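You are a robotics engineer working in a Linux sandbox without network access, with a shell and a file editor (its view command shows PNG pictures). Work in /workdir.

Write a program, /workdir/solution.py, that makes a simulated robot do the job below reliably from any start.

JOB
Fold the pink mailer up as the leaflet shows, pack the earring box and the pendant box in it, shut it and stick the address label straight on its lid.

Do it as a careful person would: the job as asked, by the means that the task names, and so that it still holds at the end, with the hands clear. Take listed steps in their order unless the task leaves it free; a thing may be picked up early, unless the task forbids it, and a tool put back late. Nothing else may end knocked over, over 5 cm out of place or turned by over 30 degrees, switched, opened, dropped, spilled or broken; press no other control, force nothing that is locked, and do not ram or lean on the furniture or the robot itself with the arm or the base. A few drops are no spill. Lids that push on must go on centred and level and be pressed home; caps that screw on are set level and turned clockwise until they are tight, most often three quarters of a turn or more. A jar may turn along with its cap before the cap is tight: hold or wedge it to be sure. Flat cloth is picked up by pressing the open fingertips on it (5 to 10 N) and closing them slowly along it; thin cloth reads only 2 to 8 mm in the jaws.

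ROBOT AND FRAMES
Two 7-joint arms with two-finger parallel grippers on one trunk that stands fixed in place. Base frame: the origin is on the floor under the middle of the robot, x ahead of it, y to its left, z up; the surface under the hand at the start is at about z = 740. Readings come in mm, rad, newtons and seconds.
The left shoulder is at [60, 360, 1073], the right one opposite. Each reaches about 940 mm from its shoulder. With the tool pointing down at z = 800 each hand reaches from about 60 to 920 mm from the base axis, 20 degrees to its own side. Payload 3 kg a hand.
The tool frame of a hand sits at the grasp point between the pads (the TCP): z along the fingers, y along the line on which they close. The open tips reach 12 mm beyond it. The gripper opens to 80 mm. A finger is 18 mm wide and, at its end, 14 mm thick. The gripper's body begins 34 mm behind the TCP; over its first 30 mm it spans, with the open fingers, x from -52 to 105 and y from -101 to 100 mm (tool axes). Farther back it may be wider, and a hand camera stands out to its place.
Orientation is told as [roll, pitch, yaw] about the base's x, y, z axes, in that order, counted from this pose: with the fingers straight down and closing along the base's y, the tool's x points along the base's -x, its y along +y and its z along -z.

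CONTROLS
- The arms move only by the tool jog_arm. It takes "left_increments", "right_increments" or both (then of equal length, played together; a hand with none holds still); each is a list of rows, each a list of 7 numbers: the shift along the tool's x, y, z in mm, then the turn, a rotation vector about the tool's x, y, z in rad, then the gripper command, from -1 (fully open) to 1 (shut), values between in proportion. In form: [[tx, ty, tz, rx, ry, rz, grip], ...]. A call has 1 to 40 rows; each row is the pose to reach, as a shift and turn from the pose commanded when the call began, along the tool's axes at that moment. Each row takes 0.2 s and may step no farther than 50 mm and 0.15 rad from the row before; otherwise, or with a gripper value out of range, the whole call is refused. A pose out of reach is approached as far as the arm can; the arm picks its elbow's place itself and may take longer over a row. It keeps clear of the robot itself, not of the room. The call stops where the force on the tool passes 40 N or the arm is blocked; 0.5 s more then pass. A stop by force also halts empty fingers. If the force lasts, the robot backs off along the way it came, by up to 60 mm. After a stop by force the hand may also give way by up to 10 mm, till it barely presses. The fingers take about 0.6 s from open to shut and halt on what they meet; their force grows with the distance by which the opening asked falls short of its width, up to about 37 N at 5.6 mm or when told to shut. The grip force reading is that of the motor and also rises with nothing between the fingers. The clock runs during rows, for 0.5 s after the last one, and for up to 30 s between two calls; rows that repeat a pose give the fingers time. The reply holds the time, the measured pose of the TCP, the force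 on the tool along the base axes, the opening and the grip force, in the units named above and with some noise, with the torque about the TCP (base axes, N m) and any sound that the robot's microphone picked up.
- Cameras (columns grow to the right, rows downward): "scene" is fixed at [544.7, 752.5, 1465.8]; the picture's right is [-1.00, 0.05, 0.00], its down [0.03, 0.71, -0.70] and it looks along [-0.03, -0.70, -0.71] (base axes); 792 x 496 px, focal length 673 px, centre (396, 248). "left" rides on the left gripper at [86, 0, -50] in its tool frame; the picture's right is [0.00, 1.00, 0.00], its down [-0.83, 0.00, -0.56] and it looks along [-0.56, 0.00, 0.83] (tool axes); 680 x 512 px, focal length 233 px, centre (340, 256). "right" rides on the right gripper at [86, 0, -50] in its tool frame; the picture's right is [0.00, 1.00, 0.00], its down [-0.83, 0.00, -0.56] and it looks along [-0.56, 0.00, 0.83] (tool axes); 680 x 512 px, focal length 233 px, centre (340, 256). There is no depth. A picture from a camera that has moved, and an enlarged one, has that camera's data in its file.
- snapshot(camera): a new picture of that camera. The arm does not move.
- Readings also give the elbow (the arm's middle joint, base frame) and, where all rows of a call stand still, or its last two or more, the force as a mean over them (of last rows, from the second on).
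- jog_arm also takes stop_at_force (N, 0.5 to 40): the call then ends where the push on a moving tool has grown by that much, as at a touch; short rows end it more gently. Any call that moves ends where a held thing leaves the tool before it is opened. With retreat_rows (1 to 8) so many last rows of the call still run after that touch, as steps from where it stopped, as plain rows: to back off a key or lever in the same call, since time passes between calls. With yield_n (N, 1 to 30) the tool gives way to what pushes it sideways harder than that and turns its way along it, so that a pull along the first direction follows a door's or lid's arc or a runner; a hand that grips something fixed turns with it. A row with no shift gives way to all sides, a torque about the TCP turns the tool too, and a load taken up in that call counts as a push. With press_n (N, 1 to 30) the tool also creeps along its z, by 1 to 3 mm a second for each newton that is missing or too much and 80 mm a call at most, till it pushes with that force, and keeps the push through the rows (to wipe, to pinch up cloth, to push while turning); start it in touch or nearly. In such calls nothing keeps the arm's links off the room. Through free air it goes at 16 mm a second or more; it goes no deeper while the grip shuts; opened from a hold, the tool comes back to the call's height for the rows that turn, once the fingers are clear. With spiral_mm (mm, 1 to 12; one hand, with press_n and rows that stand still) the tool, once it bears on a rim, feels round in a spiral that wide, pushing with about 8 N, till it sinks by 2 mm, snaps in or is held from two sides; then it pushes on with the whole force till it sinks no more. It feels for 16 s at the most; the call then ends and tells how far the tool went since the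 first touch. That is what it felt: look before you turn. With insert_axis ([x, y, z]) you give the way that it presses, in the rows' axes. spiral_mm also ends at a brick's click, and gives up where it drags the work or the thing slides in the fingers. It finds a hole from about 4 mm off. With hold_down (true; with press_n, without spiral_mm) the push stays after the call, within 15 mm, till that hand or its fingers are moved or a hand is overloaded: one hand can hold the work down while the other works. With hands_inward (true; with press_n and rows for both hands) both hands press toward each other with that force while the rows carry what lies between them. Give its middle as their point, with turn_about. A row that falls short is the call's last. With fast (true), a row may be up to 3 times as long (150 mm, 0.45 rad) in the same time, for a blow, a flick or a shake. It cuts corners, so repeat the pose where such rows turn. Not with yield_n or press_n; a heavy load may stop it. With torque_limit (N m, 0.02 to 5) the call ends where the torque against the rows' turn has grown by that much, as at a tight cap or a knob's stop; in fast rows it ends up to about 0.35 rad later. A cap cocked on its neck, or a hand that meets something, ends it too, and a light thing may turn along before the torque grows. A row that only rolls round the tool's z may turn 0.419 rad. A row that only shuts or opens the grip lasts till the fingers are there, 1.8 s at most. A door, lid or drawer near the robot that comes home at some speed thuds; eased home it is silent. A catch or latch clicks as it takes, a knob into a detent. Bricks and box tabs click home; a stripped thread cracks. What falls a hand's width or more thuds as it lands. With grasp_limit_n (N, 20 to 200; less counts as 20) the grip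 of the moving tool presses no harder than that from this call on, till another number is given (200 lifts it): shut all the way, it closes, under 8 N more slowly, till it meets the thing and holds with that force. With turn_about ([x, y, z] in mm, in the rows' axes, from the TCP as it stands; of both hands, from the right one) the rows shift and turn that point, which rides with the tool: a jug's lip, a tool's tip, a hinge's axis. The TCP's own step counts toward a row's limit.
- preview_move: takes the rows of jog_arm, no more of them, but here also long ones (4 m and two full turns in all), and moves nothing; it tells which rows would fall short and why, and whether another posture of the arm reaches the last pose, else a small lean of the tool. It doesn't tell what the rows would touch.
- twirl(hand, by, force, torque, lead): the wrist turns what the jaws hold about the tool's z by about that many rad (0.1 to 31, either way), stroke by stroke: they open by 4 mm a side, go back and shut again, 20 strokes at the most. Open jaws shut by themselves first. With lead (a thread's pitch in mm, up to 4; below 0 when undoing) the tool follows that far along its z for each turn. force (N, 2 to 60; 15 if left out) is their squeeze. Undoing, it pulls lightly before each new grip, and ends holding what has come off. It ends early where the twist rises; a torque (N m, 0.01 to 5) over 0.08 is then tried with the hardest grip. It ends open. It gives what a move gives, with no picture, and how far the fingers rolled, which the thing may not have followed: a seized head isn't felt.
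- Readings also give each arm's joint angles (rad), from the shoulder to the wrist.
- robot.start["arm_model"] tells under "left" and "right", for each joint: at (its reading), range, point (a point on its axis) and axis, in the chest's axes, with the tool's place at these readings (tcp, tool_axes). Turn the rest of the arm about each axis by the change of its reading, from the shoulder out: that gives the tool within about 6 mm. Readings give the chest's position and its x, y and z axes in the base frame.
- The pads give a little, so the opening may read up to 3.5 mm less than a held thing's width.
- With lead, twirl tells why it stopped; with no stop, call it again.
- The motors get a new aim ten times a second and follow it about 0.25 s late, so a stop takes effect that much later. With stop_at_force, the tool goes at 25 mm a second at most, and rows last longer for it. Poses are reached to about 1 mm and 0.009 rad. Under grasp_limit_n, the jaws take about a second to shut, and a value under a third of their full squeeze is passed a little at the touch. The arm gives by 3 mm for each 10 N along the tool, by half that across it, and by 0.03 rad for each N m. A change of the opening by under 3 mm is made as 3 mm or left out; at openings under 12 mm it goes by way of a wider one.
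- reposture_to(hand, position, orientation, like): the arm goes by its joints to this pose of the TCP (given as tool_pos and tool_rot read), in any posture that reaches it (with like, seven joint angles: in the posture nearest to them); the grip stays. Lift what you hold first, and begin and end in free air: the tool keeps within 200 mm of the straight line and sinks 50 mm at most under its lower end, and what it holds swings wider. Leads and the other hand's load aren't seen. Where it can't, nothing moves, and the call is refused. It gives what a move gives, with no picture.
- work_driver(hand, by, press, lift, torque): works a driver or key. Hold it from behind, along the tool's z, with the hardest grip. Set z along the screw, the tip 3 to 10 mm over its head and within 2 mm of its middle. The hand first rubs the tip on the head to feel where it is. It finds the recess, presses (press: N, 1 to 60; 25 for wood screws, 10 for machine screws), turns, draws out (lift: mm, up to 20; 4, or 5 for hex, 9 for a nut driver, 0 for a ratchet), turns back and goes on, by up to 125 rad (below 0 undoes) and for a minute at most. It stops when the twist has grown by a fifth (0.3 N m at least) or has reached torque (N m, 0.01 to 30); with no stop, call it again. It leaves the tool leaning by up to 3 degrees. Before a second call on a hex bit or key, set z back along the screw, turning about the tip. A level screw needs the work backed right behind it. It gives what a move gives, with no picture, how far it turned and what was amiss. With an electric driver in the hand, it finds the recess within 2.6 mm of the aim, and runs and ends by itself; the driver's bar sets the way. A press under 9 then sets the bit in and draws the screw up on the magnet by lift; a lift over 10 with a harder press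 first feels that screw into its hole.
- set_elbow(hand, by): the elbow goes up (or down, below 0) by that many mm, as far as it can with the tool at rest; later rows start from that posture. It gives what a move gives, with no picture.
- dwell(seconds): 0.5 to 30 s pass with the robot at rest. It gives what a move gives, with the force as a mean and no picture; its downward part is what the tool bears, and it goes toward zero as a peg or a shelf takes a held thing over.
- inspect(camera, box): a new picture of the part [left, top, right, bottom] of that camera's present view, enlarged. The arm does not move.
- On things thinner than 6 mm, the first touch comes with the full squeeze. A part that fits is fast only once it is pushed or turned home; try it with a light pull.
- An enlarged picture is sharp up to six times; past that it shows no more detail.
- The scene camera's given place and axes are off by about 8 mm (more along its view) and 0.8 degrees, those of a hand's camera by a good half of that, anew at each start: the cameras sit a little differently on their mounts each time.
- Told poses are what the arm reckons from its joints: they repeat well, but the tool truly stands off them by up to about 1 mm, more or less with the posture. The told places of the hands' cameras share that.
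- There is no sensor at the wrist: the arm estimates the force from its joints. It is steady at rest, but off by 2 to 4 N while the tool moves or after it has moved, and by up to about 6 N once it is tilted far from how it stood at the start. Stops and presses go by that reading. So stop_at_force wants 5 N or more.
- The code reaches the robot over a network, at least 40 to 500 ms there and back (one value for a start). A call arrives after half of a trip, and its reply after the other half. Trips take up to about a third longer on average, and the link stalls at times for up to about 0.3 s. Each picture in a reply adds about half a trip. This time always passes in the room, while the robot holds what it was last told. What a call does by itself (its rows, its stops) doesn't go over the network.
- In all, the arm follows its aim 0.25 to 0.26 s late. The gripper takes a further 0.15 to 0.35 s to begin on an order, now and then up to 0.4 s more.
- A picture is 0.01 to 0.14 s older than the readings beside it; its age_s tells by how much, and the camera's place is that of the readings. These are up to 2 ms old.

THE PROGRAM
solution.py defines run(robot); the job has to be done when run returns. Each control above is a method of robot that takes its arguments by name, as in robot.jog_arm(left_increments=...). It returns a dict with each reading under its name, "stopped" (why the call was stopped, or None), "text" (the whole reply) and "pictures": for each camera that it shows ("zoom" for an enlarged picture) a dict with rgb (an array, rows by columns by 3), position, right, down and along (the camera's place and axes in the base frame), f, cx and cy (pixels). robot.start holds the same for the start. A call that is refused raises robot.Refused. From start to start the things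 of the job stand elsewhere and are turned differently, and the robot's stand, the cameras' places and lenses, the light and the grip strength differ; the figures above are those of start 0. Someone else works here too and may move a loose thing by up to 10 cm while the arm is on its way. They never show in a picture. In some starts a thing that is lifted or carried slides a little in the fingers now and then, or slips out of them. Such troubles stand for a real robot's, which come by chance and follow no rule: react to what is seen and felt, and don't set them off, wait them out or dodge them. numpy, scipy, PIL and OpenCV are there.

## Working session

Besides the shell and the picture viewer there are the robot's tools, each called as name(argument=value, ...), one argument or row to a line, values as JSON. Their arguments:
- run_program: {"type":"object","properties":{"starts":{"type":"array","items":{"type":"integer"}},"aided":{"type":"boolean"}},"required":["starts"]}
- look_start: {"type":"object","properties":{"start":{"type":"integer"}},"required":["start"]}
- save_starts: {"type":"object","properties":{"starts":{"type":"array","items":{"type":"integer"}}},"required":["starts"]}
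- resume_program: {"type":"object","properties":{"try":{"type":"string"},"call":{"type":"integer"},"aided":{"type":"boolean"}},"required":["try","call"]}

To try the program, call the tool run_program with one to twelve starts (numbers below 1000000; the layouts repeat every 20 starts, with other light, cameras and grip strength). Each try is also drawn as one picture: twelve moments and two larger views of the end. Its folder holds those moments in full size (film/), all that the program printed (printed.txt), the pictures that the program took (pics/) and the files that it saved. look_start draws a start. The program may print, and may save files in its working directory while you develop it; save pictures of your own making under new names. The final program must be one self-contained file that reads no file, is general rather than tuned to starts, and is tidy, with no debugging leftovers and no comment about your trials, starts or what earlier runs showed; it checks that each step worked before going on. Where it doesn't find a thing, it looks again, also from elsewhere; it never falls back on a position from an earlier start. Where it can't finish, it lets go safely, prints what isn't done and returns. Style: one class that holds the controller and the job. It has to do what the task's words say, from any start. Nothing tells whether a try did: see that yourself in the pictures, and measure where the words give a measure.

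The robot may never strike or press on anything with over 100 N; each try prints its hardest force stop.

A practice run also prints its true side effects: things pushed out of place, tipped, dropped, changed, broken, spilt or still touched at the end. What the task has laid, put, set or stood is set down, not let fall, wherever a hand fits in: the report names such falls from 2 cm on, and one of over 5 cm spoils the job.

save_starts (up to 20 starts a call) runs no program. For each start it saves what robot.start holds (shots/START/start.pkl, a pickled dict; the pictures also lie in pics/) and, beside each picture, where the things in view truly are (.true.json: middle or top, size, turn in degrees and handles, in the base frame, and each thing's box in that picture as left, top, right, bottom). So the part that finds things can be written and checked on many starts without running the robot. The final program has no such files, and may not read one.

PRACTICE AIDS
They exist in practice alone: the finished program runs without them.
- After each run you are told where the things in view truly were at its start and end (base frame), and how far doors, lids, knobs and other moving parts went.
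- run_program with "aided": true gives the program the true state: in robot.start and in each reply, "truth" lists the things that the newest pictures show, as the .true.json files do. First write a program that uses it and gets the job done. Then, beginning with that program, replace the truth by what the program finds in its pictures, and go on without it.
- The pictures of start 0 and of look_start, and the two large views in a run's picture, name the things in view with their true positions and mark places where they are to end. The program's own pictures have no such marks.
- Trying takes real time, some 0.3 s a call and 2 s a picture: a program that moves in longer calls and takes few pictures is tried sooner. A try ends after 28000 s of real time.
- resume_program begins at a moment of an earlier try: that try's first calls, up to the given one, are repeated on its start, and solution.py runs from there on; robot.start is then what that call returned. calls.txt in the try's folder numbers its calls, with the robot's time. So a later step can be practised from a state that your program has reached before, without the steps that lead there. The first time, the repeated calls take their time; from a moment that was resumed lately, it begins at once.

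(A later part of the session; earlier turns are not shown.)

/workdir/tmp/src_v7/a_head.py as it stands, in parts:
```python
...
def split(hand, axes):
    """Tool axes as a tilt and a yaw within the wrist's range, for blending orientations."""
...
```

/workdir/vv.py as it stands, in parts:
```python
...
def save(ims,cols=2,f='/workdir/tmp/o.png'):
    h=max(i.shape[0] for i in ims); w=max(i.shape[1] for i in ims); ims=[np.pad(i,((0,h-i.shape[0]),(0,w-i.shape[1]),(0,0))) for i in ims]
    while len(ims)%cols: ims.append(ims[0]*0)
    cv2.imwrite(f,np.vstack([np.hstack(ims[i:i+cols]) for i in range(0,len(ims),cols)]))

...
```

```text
truly, parts that move: pink mailer right inner wall turns from 90 (shut) to 0 (open) degrees: 0 at the start, 0 to 105.4 on the way, 91.1 at the end; pink mailer right wall top turns from 90 (shut) to 0 (open) degrees: 0 at the start, -0.2 to 99 on the way, 88.2 at the end; pink mailer right back ear turns from 90 (shut) to 0 (open) degrees: 0 at the start, 0 to 143.4 on the way, 89.5 at the end; pink mailer right outer wall turns from 90 (shut) to 0 (open) degrees: -0 at the start, -0 to 90.4 on the way, 89.5 at the end; pink mailer right lid wing turns from 90 (shut) to 0 (open) degrees: 0 at the start, 0 to 0.8 on the way, 0.7 at the end; pink mailer left lid wing turns from 90 (shut) to 0 (open) degrees: 0 at the start, 0 to 0.1 on the way, 0.1 at the end; pink mailer right front ear turns from 90 (shut) to 0 (open) degrees: -0 at the start, -32.9 to 146.4 on the way, 89.5 at the end; pink mailer left back ear turns from 90 (shut) to 0 (open) degrees: 0 at the start, 0 to 149.2 on the way, 89.5 at the end
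Could not pack the pendant box: the pendant box is not between the fingers
Could not pack the pendant box: the pendant box is not seen in the hand
Could not pack the pendant box: the pendant box is not seen in the hand
Could not pack the pendant box: the pendant box is not seen in the hand
Not done: pack the pendant box; pack the earring box; fold the tuck flap and right lid wing; fold the left lid wing; shut the lid; stick the label on; press the label down

start 3013: the program ran to its end; ended at 1102 s after 554 calls; force stops 0; side effects: none; picture: runs/105_start3013/film.png
truly, at the start (base frame, mm): pink mailer middle [505.0, 15.0, 741.0], turned -96.0 degrees; earring box middle [524.0, 349.0, 760.0], turned -100.0 degrees; pink mailer inside top [509.0, 15.0, 743.0], turned -96.0 degrees; pendant box middle [632.0, 329.0, 760.0], turned -100.0 degrees; address label middle [504.0, -331.0, 815.0], turned -61.0 degrees; label feeder middle [541.0, -310.0, 777.0], turned -61.0 degrees; order board middle [583.0, 338.0, 745.0], turned -100.0 degrees; pink mailer right back ear middle [578.0, -96.0, 741.0], turned to 0.0 degrees (shut 90.0, open 0.0); pink mailer right inner wall middle [488.0, -165.0, 741.0], turned to 0.0 degrees (shut 90.0, open 0.0); pink mailer right lid wing middle [663.0, -95.0, 741.0], turned to 0.0 degrees (shut 90.0, open 0.0); pink mailer right wall top middle [491.0, -132.0, 741.0], turned to 0.0 degrees (shut 90.0, open 0.0); pink mailer left inner wall middle [523.0, 196.0, 741.0], turned to 0.0 degrees (shut 90.0, open 0.0); pink mailer right outer wall middle [494.0, -98.0, 741.0], turned to -0.0 degrees (shut 90.0, open 0.0); pink mailer left wall top middle [519.0, 162.0, 741.0], turned to 0.0 degrees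 (shut 90.0, open 0.0); pink mailer left outer wall middle [516.0, 129.0, 741.0], turned to -0.0 degrees (shut 90.0, open 0.0); pink mailer lid middle [672.0, -1.0, 741.0], turned to -0.0 degrees (shut 90.0, open 0.0)
truly, at the end (base frame, mm): address label middle [516.0, 8.0, 802.0], turned -90.0 degrees; label feeder middle [541.0, -310.0, 777.0], turned -61.0 degrees; order board middle [583.0, 338.0, 745.0], turned -100.0 degrees; pink mailer left wall top middle [518.0, 109.0, 803.0], turned to 87.7 degrees (shut 90.0, open 0.0); pink mailer left outer wall middle [518.0, 113.0, 772.0], turned to 89.5 degrees (shut 90.0, open 0.0); pink mailer left inner wall middle [518.0, 105.0, 773.0], turned to 91.6 degrees (shut 90.0, open 0.0); pink mailer left lid wing middle [519.0, 100.0, 778.0], turned to 92.9 degrees (shut 90.0, open 0.0); pink mailer right wall top middle [518.0, -51.0, 802.0], turned to 90.5 degrees (shut 90.0, open 0.0); pink mailer right outer wall middle [518.0, -54.0, 772.0], turned to 89.5 degrees (shut 90.0, open 0.0); pink mailer lid middle [518.0, 29.0, 800.0], turned to 91.5 degrees (shut 90.0, open 0.0); pink mailer right inner wall middle [518.0, -47.0, 772.0], turned to 88.8 degrees (shut 90.0, open 0.0); pink mailer right lid wing middle [519.0, -43.0, 778.0], turned to 90.9 degrees (shut 90.0, open 0.0); pink mailer front wall middle [463.0, 29.0, 772.0], turned to 89.4 degrees (shut 90.0, open 0.0); pink mailer back wall middle [571.0, 29.0, 772.0], turned to 91.0 degrees (shut 90.0, open 0.0); black jar lid middle [660.0, 590.0, 747.0], turned 90.0 degrees
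truly, parts that move: pink mailer right back ear turns from 90 (shut) to 0 (open) degrees: 0 at the start, 0 to 144.6 on the way, 89.5 at the end; pink mailer right inner wall turns from 90 (shut) to 0 (open) degrees: 0 at the start, 0 to 102.1 on the way, 88.8 at the end; pink mailer right lid wing turns from 90 (shut) to 0 (open) degrees: 0 at the start, 0 to 155.2 on the way, 90.9 at the end; pink mailer right wall top turns from 90 (shut) to 0 (open) degrees: 0 at the start, -0.2 to 99 on the way, 90.5 at the end; pink mailer left inner wall turns from 90 (shut) to 0 (open) degrees: 0 at the start, 0 to 105.6 on the way, 91.6 at the end; pink mailer right outer wall turns from 90 (shut) to 0 (open) degrees: -0 at the start, -0 to 90.4 on the way, 89.5 at the end; pink mailer left wall top turns from 90 (shut) to 0 (open) degrees: 0 at the start, -0.1 to 98 on the way, 87.7 at the end; pink mailer left outer wall turns from 90 (shut) to 0 (open) degrees: -0 at the start, -0 to 90.4 on the way, 89.5 at the end
Could not fold the left back ear in: the left back ear stands at 8 degrees
The mailer is folded, packed, shut and labelled.

start 3014: the program ran to its end; ended at 1195 s after 510 calls; force stops 0; side effects: none; picture: runs/105_start3014/film.png
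truly, at the start (base frame, mm): pink mailer middle [511.0, -32.0, 741.0], turned -104.0 degrees; earring box middle [495.0, 351.0, 760.0], turned -103.0 degrees; pink mailer inside top [515.0, -33.0, 743.0], turned -104.0 degrees; pendant box middle [602.0, 326.0, 760.0], turned -103.0 degrees; address label middle [538.0, -306.0, 815.0], turned -99.0 degrees; pink mailer right back ear middle [567.0, -153.0, 741.0], turned to 0.0 degrees (shut 90.0, open 0.0); pink mailer right outer wall middle [483.0, -143.0, 741.0], turned to -0.0 degrees (shut 90.0, open 0.0); pink mailer right wall top middle [475.0, -176.0, 741.0], turned to 0.0 degrees (shut 90.0, open 0.0); label feeder middle [581.0, -313.0, 777.0], turned -99.0 degrees; pink mailer right inner wall middle [467.0, -208.0, 741.0], turned to 0.0 degrees (shut 90.0, open 0.0); order board middle [553.0, 337.0, 745.0], turned -103.0 degrees; pink mailer right lid wing middle [651.0, -164.0, 741.0], turned to 0.0 degrees (shut 90.0, open 0.0); pink mailer left inner wall middle [555.0, 144.0, 741.0], turned to 0.0 degrees (shut 90.0, open 0.0); pink mailer back wall middle [593.0, -52.0, 741.0], turned to -0.0 degrees (shut 90.0, open 0.0); pink mailer left wall top middle [547.0, 111.0, 741.0], turned to 0.0 degrees (shut 90.0, open 0.0); pink mailer right front ear middle [405.0, -113.0, 741.0], turned to -0.0 degrees (shut 90.0, open 0.0)
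truly, at the end (base frame, mm): address label middle [521.0, 11.0, 802.0], turned -90.0 degrees; label feeder middle [580.0, -313.0, 777.0], turned -99.0 degrees; order board middle [553.0, 337.0, 745.0], turned -103.0 degrees; pink mailer left wall top middle [524.0, 112.0, 802.0], turned to 90.6 degrees (shut 90.0, open 0.0); pink mailer left outer wall middle [524.0, 116.0, 772.0], turned to 89.5 degrees (shut 90.0, open 0.0); pink mailer left inner wall middle [524.0, 109.0, 772.0], turned to 88.7 degrees (shut 90.0, open 0.0); pink mailer right wall top middle [523.0, -48.0, 803.0], turned to 89.2 degrees (shut 90.0, open 0.0); pink mailer lid middle [524.0, 32.0, 800.0], turned to 91.5 degrees (shut 90.0, open 0.0); pink mailer right outer wall middle [523.0, -51.0, 772.0], turned to 89.5 degrees (shut 90.0, open 0.0); pink mailer right inner wall middle [523.0, -44.0, 773.0], turned to 90.1 degrees (shut 90.0, open 0.0); pink mailer right lid wing middle [524.0, -39.0, 778.0], turned to 92.3 degrees (shut 90.0, open 0.0); pink mailer front wall middle [469.0, 33.0, 772.0], turned to 89.4 degrees (shut 90.0, open 0.0); pink mailer tuck flap middle [472.0, 33.0, 771.0], turned to 88.1 degrees (shut 90.0, open 0.0); pink mailer back wall middle [577.0, 32.0, 772.0], turned to 91.0 degrees (shut 90.0, open 0.0); black jar lid middle [660.0, 590.0, 747.0], turned 90.0 degrees
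truly, parts that move: pink mailer right back ear turns from 90 (shut) to 0 (open) degrees: 0 at the start, 0 to 144.4 on the way, 89.5 at the end; pink mailer right outer wall turns from 90 (shut) to 0 (open) degrees: -0 at the start, -0 to 90.4 on the way, 89.5 at the end; pink mailer right wall top turns from 90 (shut) to 0 (open) degrees: 0 at the start, -0.2 to 99.4 on the way, 89.2 at the end; pink mailer right inner wall turns from 90 (shut) to 0 (open) degrees: 0 at the start, 0 to 101.4 on the way, 90.1 at the end; pink mailer right lid wing turns from 90 (shut) to 0 (open) degrees: 0 at the start, 0 to 156.3 on the way, 92.3 at the end; pink mailer left inner wall turns from 90 (shut) to 0 (open) degrees: 0 at the start, 0 to 99.2 on the way, 88.7 at the end; pink mailer back wall turns from 90 (shut) to 0 (open) degrees: -0 at the start, -0 to 91.3 on the way, 91 at the end; pink mailer left wall top turns from 90 (shut) to 0 (open) degrees: 0 at the start, -0.1 to 99 on the way, 90.6 at the end
The mailer is folded, packed, shut and labelled.

start 3015: the program ran to its end; ended at 1070 s after 519 calls; force stops 0; side effects: none; picture: runs/105_start3015/film.png
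truly, at the start (base frame, mm): pink mailer middle [510.0, -29.0, 741.0], turned -100.0 degrees; earring box middle [483.0, 326.0, 760.0], turned -99.0 degrees; pink mailer inside top [514.0, -30.0, 743.0], turned -100.0 degrees; pendant box middle [591.0, 309.0, 760.0], turned -99.0 degrees; address label middle [560.0, -311.0, 815.0], turned -105.0 degrees; label feeder middle [601.0, -322.0, 777.0], turned -105.0 degrees; pink mailer left inner wall middle [541.0, 149.0, 741.0], turned to 0.0 degrees (shut 90.0, open 0.0); order board middle [542.0, 316.0, 745.0], turned -99.0 degrees; pink mailer left wall top middle [535.0, 116.0, 741.0], turned to 0.0 degrees (shut 90.0, open 0.0); pink mailer left front ear middle [446.0, 87.0, 741.0], turned to -0.0 degrees (shut 90.0, open 0.0); pink mailer right back ear middle [574.0, -146.0, 741.0], turned to 0.0 degrees (shut 90.0, open 0.0); pink mailer left outer wall middle [529.0, 83.0, 741.0], turned to -0.0 degrees (shut 90.0, open 0.0); pink mailer right lid wing middle [659.0, -151.0, 741.0], turned to 0.0 degrees (shut 90.0, open 0.0); pink mailer right inner wall middle [478.0, -208.0, 741.0], turned to 0.0 degrees (shut 90.0, open 0.0); pink mailer right wall top middle [484.0, -175.0, 741.0], turned to 0.0 degrees (shut 90.0, open 0.0); pink mailer right outer wall middle [490.0, -142.0, 741.0], turned to -0.0 degrees (shut 90.0, open 0.0)
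truly, at the end (base frame, mm): address label middle [511.0, 13.0, 802.0], turned -90.0 degrees; label feeder middle [602.0, -321.0, 777.0], turned -105.0 degrees; order board middle [542.0, 316.0, 745.0], turned -99.0 degrees; pink mailer left wall top middle [513.0, 114.0, 803.0], turned to 90.1 degrees (shut 90.0, open 0.0); pink mailer left outer wall middle [513.0, 118.0, 772.0], turned to 89.5 degrees (shut 90.0, open 0.0); pink mailer left lid wing middle [514.0, 105.0, 778.0], turned to 91.8 degrees (shut 90.0, open 0.0); pink mailer left inner wall middle [513.0, 111.0, 773.0], turned to 89.2 degrees (shut 90.0, open 0.0); pink mailer right wall top middle [513.0, -46.0, 803.0], turned to 89.2 degrees (shut 90.0, open 0.0); pink mailer lid middle [514.0, 34.0, 800.0], turned to 91.5 degrees (shut 90.0, open 0.0); pink mailer right outer wall middle [513.0, -49.0, 772.0], turned to 89.5 degrees (shut 90.0, open 0.0); pink mailer right inner wall middle [513.0, -42.0, 773.0], turned to 90.1 degrees (shut 90.0, open 0.0); pink mailer right lid wing middle [514.0, -37.0, 778.0], turned to 91.8 degrees (shut 90.0, open 0.0); pink mailer front wall middle [459.0, 34.0, 772.0], turned to 89.4 degrees (shut 90.0, open 0.0); pink mailer tuck flap middle [462.0, 34.0, 771.0], turned to 88.1 degrees (shut 90.0, open 0.0); pink mailer back wall middle [567.0, 34.0, 772.0], turned to 91.0 degrees (shut 90.0, open 0.0); black jar lid middle [660.0, 590.0, 747.0], turned 90.0 degrees
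truly, parts that move: pink mailer left inner wall turns from 90 (shut) to 0 (open) degrees: 0 at the start, 0 to 99.4 on the way, 89.2 at the end; pink mailer left wall top turns from 90 (shut) to 0 (open) degrees: 0 at the start, -0.1 to 98.6 on the way, 90.1 at the end; pink mailer left front ear turns from 90 (shut) to 0 (open) degrees: -0 at the start, -28.8 to 146.6 on the way, 89.5 at the end; pink mailer right back ear turns from 90 (shut) to 0 (open) degrees: 0 at the start, 0 to 145.8 on the way, 89.5 at the end; pink mailer left outer wall turns from 90 (shut) to 0 (open) degrees: -0 at the start, -0 to 90.4 on the way, 89.5 at the end; pink mailer right lid wing turns from 90 (shut) to 0 (open) degrees: 0 at the start, 0 to 155.9 on the way, 91.8 at the end; pink mailer right inner wall turns from 90 (shut) to 0 (open) degrees: 0 at the start, 0 to 100 on the way, 90.1 at the end; pink mailer right wall top turns from 90 (shut) to 0 (open) degrees: 0 at the start, -0.2 to 99.3 on the way, 89.2 at the end
The mailer is folded, packed, shut and labelled.

start 3016: the program ran to its end; ended at 791 s after 430 calls; force stops 1, the hardest at 40 N; side effects: none; picture: runs/105_start3016/film.png
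truly, at the start (base frame, mm): pink mailer middle [473.0, -6.0, 741.0], turned -65.0 degrees; earring box middle [489.0, 330.0, 760.0], turned -86.0 degrees; pink mailer inside top [476.0, -4.0, 743.0], turned -65.0 degrees; pendant box middle [599.0, 338.0, 760.0], turned -86.0 degrees; address label middle [543.0, -299.0, 815.0], turned -102.0 degrees; order board middle [549.0, 334.0, 745.0], turned -86.0 degrees; pink mailer right inner wall middle [548.0, -171.0, 741.0], turned to 0.0 degrees (shut 90.0, open 0.0); pink mailer right wall top middle [535.0, -140.0, 741.0], turned to 0.0 degrees (shut 90.0, open 0.0); label feeder middle [585.0, -308.0, 777.0], turned -102.0 degrees; pink mailer right outer wall middle [520.0, -110.0, 741.0], turned to -0.0 degrees (shut 90.0, open 0.0); pink mailer right back ear middle [591.0, -65.0, 741.0], turned to 0.0 degrees (shut 90.0, open 0.0); pink mailer left inner wall middle [397.0, 158.0, 741.0], turned to 0.0 degrees (shut 90.0, open 0.0); pink mailer left lid wing middle [585.0, 150.0, 741.0], turned to 0.0 degrees (shut 90.0, open 0.0); pink mailer left back ear middle [505.0, 123.0, 741.0], turned to 0.0 degrees (shut 90.0, open 0.0); pink mailer left wall top middle [411.0, 128.0, 741.0], turned to 0.0 degrees (shut 90.0, open 0.0); pink mailer right lid wing middle [664.0, -22.0, 741.0], turned to 0.0 degrees (shut 90.0, open 0.0)
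truly, at the end (base frame, mm): pink mailer middle [520.0, 29.0, 741.0], turned -90.0 degrees; earring box middle [489.0, 330.0, 760.0], turned -86.0 degrees; pink mailer inside top [524.0, 29.0, 743.0], turned -90.0 degrees; pendant box middle [493.0, 4.0, 782.0], turned -90.0 degrees; address label middle [543.0, -299.0, 815.0], turned -102.0 degrees; label feeder middle [585.0, -308.0, 777.0], turned -102.0 degrees; order board middle [549.0, 334.0, 745.0], turned -86.0 degrees; pink mailer left lid wing middle [575.0, 124.0, 855.0], turned to 0.2 degrees (shut 90.0, open 0.0); pink mailer left wall top middle [519.0, 109.0, 803.0], turned to 87.6 degrees (shut 90.0, open 0.0); pink mailer right lid wing middle [576.0, -65.0, 855.0], turned to 0.2 degrees (shut 90.0, open 0.0); pink mailer tuck flap middle [577.0, 30.0, 934.0], turned to 0.0 degrees (shut 90.0, open 0.0); pink mailer left outer wall middle [519.0, 113.0, 772.0], turned to 89.5 degrees (shut 90.0, open 0.0); pink mailer left inner wall middle [519.0, 106.0, 773.0], turned to 91.7 degrees (shut 90.0, open 0.0); pink mailer left back ear middle [550.0, 110.0, 771.0], turned to 89.5 degrees (shut 90.0, open 0.0); pink mailer right wall top middle [520.0, -51.0, 803.0], turned to 88.2 degrees (shut 90.0, open 0.0); pink mailer lid middle [575.0, 30.0, 855.0], turned to -0.2 degrees (shut 90.0, open 0.0)
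truly, parts that move: pink mailer right inner wall turns from 90 (shut) to 0 (open) degrees: 0 at the start, 0 to 106 on the way, 91.2 at the end; pink mailer right wall top turns from 90 (shut) to 0 (open) degrees: 0 at the start, -0.2 to 99.4 on the way, 88.2 at the end; pink mailer right outer wall turns from 90 (shut) to 0 (open) degrees: -0 at the start, -0 to 90.4 on the way, 89.5 at the end; pink mailer right back ear turns from 90 (shut) to 0 (open) degrees: 0 at the start, 0 to 143.1 on the way, 89.5 at the end; pink mailer left inner wall turns from 90 (shut) to 0 (open) degrees: 0 at the start, 0 to 110.1 on the way, 91.7 at the end; pink mailer left lid wing turns from 90 (shut) to 0 (open) degrees: 0 at the start, 0 to 0.2 on the way, 0.2 at the end; pink mailer left back ear turns from 90 (shut) to 0 (open) degrees: 0 at the start, 0 to 147.5 on the way, 89.5 at the end; pink mailer left wall top turns from 90 (shut) to 0 (open) degrees: 0 at the start, -0.1 to 98.2 on the way, 87.6 at the end
Could not pack the pendant box: the pendant box is not between the fingers
Could not pack the pendant box: the pendant box is not found
Could not pack the pendant box: the pendant box is not found
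Could not pack the pendant box: the pendant box is not found
Not done: pack the pendant box; pack the earring box; fold the tuck flap and right lid wing; fold the left lid wing; shut the lid; stick the label on; press the label down

start 3017: the program ran to its end; ended at 923 s after 501 calls; force stops 0; side effects: none; picture: runs/105_start3017/film.png
truly, at the start (base frame, mm): pink mailer middle [478.0, -8.0, 741.0], turned -93.0 degrees; earring box middle [499.0, 317.0, 760.0], turned -87.0 degrees; pink mailer inside top [482.0, -8.0, 743.0], turned -93.0 degrees; pendant box middle [609.0, 323.0, 760.0], turned -87.0 degrees; address label middle [530.0, -325.0, 815.0], turned -87.0 degrees; order board middle [559.0, 320.0, 745.0], turned -87.0 degrees; pink mailer left inner wall middle [486.0, 173.0, 741.0], turned to 0.0 degrees (shut 90.0, open 0.0); pink mailer left wall top middle [485.0, 140.0, 741.0], turned to 0.0 degrees (shut 90.0, open 0.0); pink mailer right lid wing middle [642.0, -110.0, 741.0], turned to 0.0 degrees (shut 90.0, open 0.0); label feeder middle [573.0, -323.0, 777.0], turned -87.0 degrees; pink mailer left outer wall middle [483.0, 106.0, 741.0], turned to -0.0 degrees (shut 90.0, open 0.0); pink mailer left back ear middle [566.0, 92.0, 741.0], turned to 0.0 degrees (shut 90.0, open 0.0); pink mailer right back ear middle [557.0, -115.0, 741.0], turned to 0.0 degrees (shut 90.0, open 0.0); pink mailer lid middle [645.0, -15.0, 741.0], turned to -0.0 degrees (shut 90.0, open 0.0); pink mailer tuck flap middle [724.0, -19.0, 741.0], turned to -0.0 degrees (shut 90.0, open 0.0); pink mailer left lid wing middle [650.0, 79.0, 741.0], turned to 0.0 degrees (shut 90.0, open 0.0)
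truly, at the end (base frame, mm): address label middle [517.0, 13.0, 802.0], turned -90.0 degrees; label feeder middle [573.0, -323.0, 777.0], turned -87.0 degrees; order board middle [559.0, 320.0, 745.0], turned -87.0 degrees; pink mailer left wall top middle [519.0, 115.0, 803.0], turned to 88.2 degrees (shut 90.0, open 0.0); pink mailer left outer wall middle [519.0, 118.0, 772.0], turned to 89.5 degrees (shut 90.0, open 0.0); pink mailer left inner wall middle [519.0, 111.0, 773.0], turned to 91.1 degrees (shut 90.0, open 0.0); pink mailer left lid wing middle [520.0, 105.0, 778.0], turned to 92.4 degrees (shut 90.0, open 0.0); pink mailer right wall top middle [518.0, -46.0, 803.0], turned to 89.4 degrees (shut 90.0, open 0.0); pink mailer lid middle [519.0, 34.0, 800.0], turned to 91.5 degrees (shut 90.0, open 0.0); pink mailer right outer wall middle [518.0, -49.0, 772.0], turned to 89.5 degrees (shut 90.0, open 0.0); pink mailer right inner wall middle [518.0, -42.0, 773.0], turned to 89.9 degrees (shut 90.0, open 0.0); pink mailer right lid wing middle [519.0, -37.0, 778.0], turned to 91.8 degrees (shut 90.0, open 0.0); pink mailer front wall middle [464.0, 35.0, 772.0], turned to 89.4 degrees (shut 90.0, open 0.0); pink mailer back wall middle [572.0, 34.0, 772.0], turned to 91.0 degrees (shut 90.0, open 0.0); black jar lid middle [660.0, 590.0, 747.0], turned 90.0 degrees
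truly, parts that move: pink mailer left inner wall turns from 90 (shut) to 0 (open) degrees: 0 at the start, 0 to 104.7 on the way, 91.1 at the end; pink mailer left wall top turns from 90 (shut) to 0 (open) degrees: 0 at the start, -0.1 to 98.8 on the way, 88.2 at the end; pink mailer right lid wing turns from 90 (shut) to 0 (open) degrees: 0 at the start, 0 to 156.3 on the way, 91.8 at the end; pink mailer left outer wall turns from 90 (shut) to 0 (open) degrees: -0 at the start, -0 to 90.4 on the way, 89.5 at the end; pink mailer left back ear turns from 90 (shut) to 0 (open) degrees: 0 at the start, 0 to 149.7 on the way, 89.5 at the end; pink mailer right back ear turns from 90 (shut) to 0 (open) degrees: 0 at the start, 0 to 145 on the way, 89.5 at the end; pink mailer lid turns from 90 (shut) to 0 (open) degrees: -0 at the start, -1.2 to 91.5 on the way, 91.5 at the end; pink mailer tuck flap turns from 90 (shut) to 0 (open) degrees: -0 at the start, -0 to 127 on the way, 88.1 at the end
The mailer is folded, packed, shut and labelled.

start 3018: the program ran to its end; ended at 951 s after 499 calls; force stops 0; side effects: none; picture: runs/105_start3018/film.png
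truly, at the start (base frame, mm): pink mailer middle [510.0, 23.0, 741.0], turned -113.0 degrees; earring box middle [505.0, 337.0, 760.0], turned -97.0 degrees; pink mailer inside top [513.0, 21.0, 743.0], turned -113.0 degrees; pendant box middle [614.0, 324.0, 760.0], turned -97.0 degrees; address label middle [516.0, -332.0, 815.0], turned -77.0 degrees; order board middle [564.0, 330.0, 745.0], turned -97.0 degrees; label feeder middle [558.0, -322.0, 777.0], turned -77.0 degrees; pink mailer right inner wall middle [439.0, -144.0, 741.0], turned to 0.0 degrees (shut 90.0, open 0.0); pink mailer right wall top middle [452.0, -113.0, 741.0], turned to 0.0 degrees (shut 90.0, open 0.0); pink mailer right back ear middle [545.0, -105.0, 741.0], turned to 0.0 degrees (shut 90.0, open 0.0); pink mailer right outer wall middle [465.0, -82.0, 741.0], turned to -0.0 degrees (shut 90.0, open 0.0); pink mailer left inner wall middle [581.0, 189.0, 741.0], turned to 0.0 degrees (shut 90.0, open 0.0); pink mailer right lid wing middle [627.0, -130.0, 741.0], turned to 0.0 degrees (shut 90.0, open 0.0); pink mailer left wall top middle [568.0, 159.0, 741.0], turned to 0.0 degrees (shut 90.0, open 0.0); pink mailer left front ear middle [474.0, 151.0, 741.0], turned to -0.0 degrees (shut 90.0, open 0.0); pink mailer left outer wall middle [554.0, 128.0, 741.0], turned to -0.0 degrees (shut 90.0, open 0.0)
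truly, at the end (base frame, mm): address label middle [518.0, 11.0, 802.0], turned -90.0 degrees; label feeder middle [558.0, -322.0, 777.0], turned -77.0 degrees; order board middle [564.0, 330.0, 745.0], turned -97.0 degrees; pink mailer left wall top middle [522.0, 112.0, 802.0], turned to 90.6 degrees (shut 90.0, open 0.0); pink mailer left outer wall middle [522.0, 116.0, 772.0], turned to 89.5 degrees (shut 90.0, open 0.0); pink mailer left inner wall middle [522.0, 108.0, 772.0], turned to 88.7 degrees (shut 90.0, open 0.0); pink mailer left lid wing middle [523.0, 103.0, 778.0], turned to 93.5 degrees (shut 90.0, open 0.0); pink mailer right wall top middle [520.0, -48.0, 803.0], turned to 89.2 degrees (shut 90.0, open 0.0); pink mailer lid middle [521.0, 32.0, 800.0], turned to 91.5 degrees (shut 90.0, open 0.0); pink mailer right outer wall middle [520.0, -51.0, 772.0], turned to 89.5 degrees (shut 90.0, open 0.0); pink mailer right inner wall middle [520.0, -44.0, 773.0], turned to 90.2 degrees (shut 90.0, open 0.0); pink mailer right lid wing middle [521.0, -40.0, 778.0], turned to 90.9 degrees (shut 90.0, open 0.0); pink mailer front wall middle [467.0, 33.0, 772.0], turned to 89.4 degrees (shut 90.0, open 0.0); pink mailer tuck flap middle [470.0, 33.0, 771.0], turned to 88.1 degrees (shut 90.0, open 0.0); pink mailer back wall middle [574.0, 32.0, 772.0], turned to 91.0 degrees (shut 90.0, open 0.0); black jar lid middle [660.0, 590.0, 747.0], turned 90.0 degrees
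truly, parts that move: pink mailer right inner wall turns from 90 (shut) to 0 (open) degrees: 0 at the start, 0 to 100.8 on the way, 90.2 at the end; pink mailer right wall top turns from 90 (shut) to 0 (open) degrees: 0 at the start, -0.2 to 99.3 on the way, 89.2 at the end; pink mailer right back ear turns from 90 (shut) to 0 (open) degrees: 0 at the start, 0 to 143.5 on the way, 89.5 at the end; pink mailer right outer wall turns from 90 (shut) to 0 (open) degrees: -0 at the start, -0 to 90.4 on the way, 89.5 at the end; pink mailer left inner wall turns from 90 (shut) to 0 (open) degrees: 0 at the start, 0 to 99.2 on the way, 88.7 at the end; pink mailer right lid wing turns from 90 (shut) to 0 (open) degrees: 0 at the start, 0 to 154.4 on the way, 90.9 at the end; pink mailer left wall top turns from 90 (shut) to 0 (open) degrees: 0 at the start, -0.1 to 98.7 on the way, 90.6 at the end; pink mailer left front ear turns from 90 (shut) to 0 (open) degrees: -0 at the start, -28.5 to 146.4 on the way, 89.5 at the end
The mailer is folded, packed, shut and labelled.

start 3019: the program ran to its end; ended at 1064 s after 555 calls; force stops 0; side effects: none; picture: runs/105_start3019/film.png
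truly, at the start (base frame, mm): pink mailer middle [487.0, 14.0, 741.0], turned -93.0 degrees; earring box middle [492.0, 302.0, 760.0], turned -78.0 degrees; pink mailer inside top [491.0, 14.0, 743.0], turned -93.0 degrees; pendant box middle [600.0, 326.0, 760.0], turned -78.0 degrees; address label middle [512.0, -291.0, 815.0], turned -103.0 degrees; order board middle [551.0, 315.0, 745.0], turned -78.0 degrees; pink mailer right wall top middle [479.0, -134.0, 741.0], turned to 0.0 degrees (shut 90.0, open 0.0); label feeder middle [554.0, -300.0, 777.0], turned -103.0 degrees; pink mailer right inner wall middle [477.0, -167.0, 741.0], turned to 0.0 degrees (shut 90.0, open 0.0); pink mailer right back ear middle [564.0, -95.0, 741.0], turned to 0.0 degrees (shut 90.0, open 0.0); pink mailer right outer wall middle [481.0, -100.0, 741.0], turned to -0.0 degrees (shut 90.0, open 0.0); pink mailer left inner wall middle [498.0, 195.0, 741.0], turned to 0.0 degrees (shut 90.0, open 0.0); pink mailer right lid wing middle [649.0, -90.0, 741.0], turned to 0.0 degrees (shut 90.0, open 0.0); pink mailer left wall top middle [496.0, 162.0, 741.0], turned to 0.0 degrees (shut 90.0, open 0.0); pink mailer right front ear middle [398.0, -85.0, 741.0], turned to -0.0 degrees (shut 90.0, open 0.0); pink mailer back wall middle [572.0, 9.0, 741.0], turned to -0.0 degrees (shut 90.0, open 0.0)
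truly, at the end (base frame, mm): address label middle [514.0, 11.0, 802.0], turned -89.0 degrees; label feeder middle [554.0, -300.0, 777.0], turned -103.0 degrees; order board middle [551.0, 315.0, 745.0], turned -78.0 degrees; pink mailer left wall top middle [515.0, 113.0, 803.0], turned to 87.6 degrees (shut 90.0, open 0.0); pink mailer left outer wall middle [515.0, 116.0, 772.0], turned to 89.5 degrees (shut 90.0, open 0.0); pink mailer left inner wall middle [515.0, 109.0, 773.0], turned to 91.7 degrees (shut 90.0, open 0.0); pink mailer left lid wing middle [516.0, 104.0, 778.0], turned to 92.7 degrees (shut 90.0, open 0.0); pink mailer right wall top middle [516.0, -48.0, 803.0], turned to 88.6 degrees (shut 90.0, open 0.0); pink mailer lid middle [516.0, 33.0, 800.0], turned to 91.5 degrees (shut 90.0, open 0.0); pink mailer right outer wall middle [516.0, -51.0, 772.0], turned to 89.5 degrees (shut 90.0, open 0.0); pink mailer right inner wall middle [516.0, -44.0, 773.0], turned to 90.7 degrees (shut 90.0, open 0.0); pink mailer right lid wing middle [517.0, -39.0, 778.0], turned to 90.9 degrees (shut 90.0, open 0.0); pink mailer front wall middle [461.0, 32.0, 772.0], turned to 89.4 degrees (shut 90.0, open 0.0); pink mailer tuck flap middle [464.0, 32.0, 771.0], turned to 88.1 degrees (shut 90.0, open 0.0); pink mailer back wall middle [569.0, 33.0, 772.0], turned to 91.0 degrees (shut 90.0, open 0.0); black jar lid middle [660.0, 590.0, 747.0], turned 90.0 degrees
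truly, parts that move: pink mailer right wall top turns from 90 (shut) to 0 (open) degrees: 0 at the start, -0.1 to 99 on the way, 88.6 at the end; pink mailer right inner wall turns from 90 (shut) to 0 (open) degrees: 0 at the start, 0 to 109.5 on the way, 90.7 at the end; pink mailer right back ear turns from 90 (shut) to 0 (open) degrees: 0 at the start, 0 to 144.1 on the way, 89.5 at the end; pink mailer right outer wall turns from 90 (shut) to 0 (open) degrees: -0 at the start, -0 to 90.4 on the way, 89.5 at the end; pink mailer left inner wall turns from 90 (shut) to 0 (open) degrees: 0 at the start, 0 to 108.8 on the way, 91.7 at the end; pink mailer right lid wing turns from 90 (shut) to 0 (open) degrees: 0 at the start, 0 to 154.5 on the way, 90.9 at the end; pink mailer left wall top turns from 90 (shut) to 0 (open) degrees: 0 at the start, -0.2 to 99 on the way, 87.6 at the end; pink mailer right front ear turns from 90 (shut) to 0 (open) degrees: -0 at the start, -29.2 to 147.8 on the way, 89.5 at the end
Could not fold the right back ear in: the right back ear stands at 8 degrees
The mailer is folded, packed, shut and labelled.
```

```bash
cd /workdir; for s in 3011 3012 3016; do echo "== $s"; ls runs/105_start$s/pics | grep png | sort -n | tail -42 | sed 's/.png//' | tr '\n' ' '; echo; done; head -5 runs/105_start3016/calls.txt | cut -c1-250; sed -n '300,350p' runs/105_start3016/calls.txt | cut -c1-160
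```

```text
== 3011
186_right 204_right 213_left 231_left 238_left 256_left 264_left 277_left 291_left 295_right 307_right 311_right 321_left 343_right 348_left 359_right 369_right 373_right 383_right 409_left 412_left 416_left 419_left 427_left 445_left 447_right 452_left 456_left 459_left 463_left 478_left 480_right 485_left 489_left 492_left 495_left 511_left 513_right 518_left 522_left 525_left 528_left 
== 3012
227_left 232_right 244_right 248_right 257_left 280_right 285_left 295_right 305_right 309_right 320_right 346_left 350_left 353_left 357_left 380_left 382_right 387_left 391_left 394_left 398_left 406_left 409_left 411_left 431_left 433_right 438_left 442_left 445_left 448_left 457_left 460_left 462_left 483_left 485_right 490_left 494_left 497_left 500_left 508_left 512_left 514_left 
== 3016
111_right 131_right 140_left 158_left 164_left 184_left 192_left 205_left 220_left 224_right 236_right 240_right 249_left 282_right 288_left 298_right 308_right 312_right 323_right 348_left 351_left 354_left 357_left 366_left 384_left 386_right 392_left 396_left 399_left 402_left 417_left 419_right 424_left 428_left 431_left 434_left 450_left 452_right 457_left 461_left 464_left 467_left 
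1 1.4 s jog_arm
2 2.4 s reposture_to
3 4.1 s jog_arm
4 5.4 s reposture_to
5 6.5 s dwell
300 617.7 s jog_arm
301 619.5 s jog_arm
302 620.6 s dwell
303 620.8 s snapshot
304 623.9 s jog_arm
305 625.1 s dwell
306 625.2 s snapshot
307 627.7 s jog_arm
308 628.8 s dwell
309 629.0 s snapshot
310 630.2 s jog_arm
311 631.4 s dwell
312 631.5 s snapshot
313 633.0 s jog_arm
314 635.0 s jog_arm
315 637.5 s jog_arm
316 638.8 s jog_arm
317 640.1 s jog_arm
318 642.6 s jog_arm
319 643.8 s dwell
320 643.9 s snapshot
321 648.3 s jog_arm
322 649.2 s jog_arm
323 650.9 s jog_arm
324 652.6 s jog_arm
325 654.2 s jog_arm
326 655.9 s jog_arm
327 657.6 s jog_arm
328 659.3 s jog_arm
329 660.4 s jog_arm
330 661.7 s jog_arm
331 664.7 s jog_arm
332 665.9 s jog_arm
333 666.8 s jog_arm
334 668.5 s jog_arm
335 669.9 s reposture_to
336 671.0 s dwell
337 671.2 s snapshot
338 672.5 s dwell
339 672.7 s snapshot
340 676.0 s jog_arm
341 676.8 s jog_arm
342 679.1 s jog_arm
343 680.1 s jog_arm
344 681.3 s dwell
345 681.5 s snapshot
346 685.0 s jog_arm
347 686.5 s jog_arm
348 687.7 s dwell
349 687.8 s snapshot
350 689.3 s jog_arm
```

```bash
cd /workdir; cat > tmp/pics.py <<'E'
import sys
from PIL import Image,ImageDraw
fs=sys.argv[1:]; W,H=453,341
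S=Image.new('RGB',(3*W,((len(fs)+2)//3)*H))
for i,f in enumerate(fs):
    r,s,n=f.split(':'); im=Image.open(f'runs/{r}_start{s}/pics/{n}.png').convert('RGB').resize((W,H))
    ImageDraw.Draw(im).text((4,4),f,fill='yellow'); S.paste(im,((i%3)*W,(i//3)*H))
S.save('tmp/p.png')
E
python3 tmp/pics.py 105:3016:366_left 105:3016:384_left 105:3016:386_right 105:3011:427_left 105:3011:445_left 105:3011:447_right 105:3012:357_left 105:3012:387_left 105:3012:398_left 105:3012:409_left 105:3012:411_left 105:3012:448_left; for s in 3011 3012 3016; do grep -n snapshot runs/105_start$s/calls.txt | tail -42 | cut -d: -f1 | tr '\n' ' '; echo; done
```

```text
154 170 178 194 200 217 224 236 249 253 264 268 277 298 303 313 322 326 336 360 363 367 370 378 395 397 402 406 409 413 427 429 434 438 441 444 459 461 466 470 473 476 
189 193 204 208 216 237 242 252 261 265 275 299 303 306 310 332 334 339 343 346 349 357 360 362 381 383 388 392 395 398 406 409 411 431 433 438 442 445 448 456 459 461 
88 105 113 128 133 151 158 170 183 187 198 202 210 241 246 256 265 269 279 303 306 309 312 320 337 339 345 349 352 355 369 371 376 380 383 386 401 403 408 412 415 418 
```

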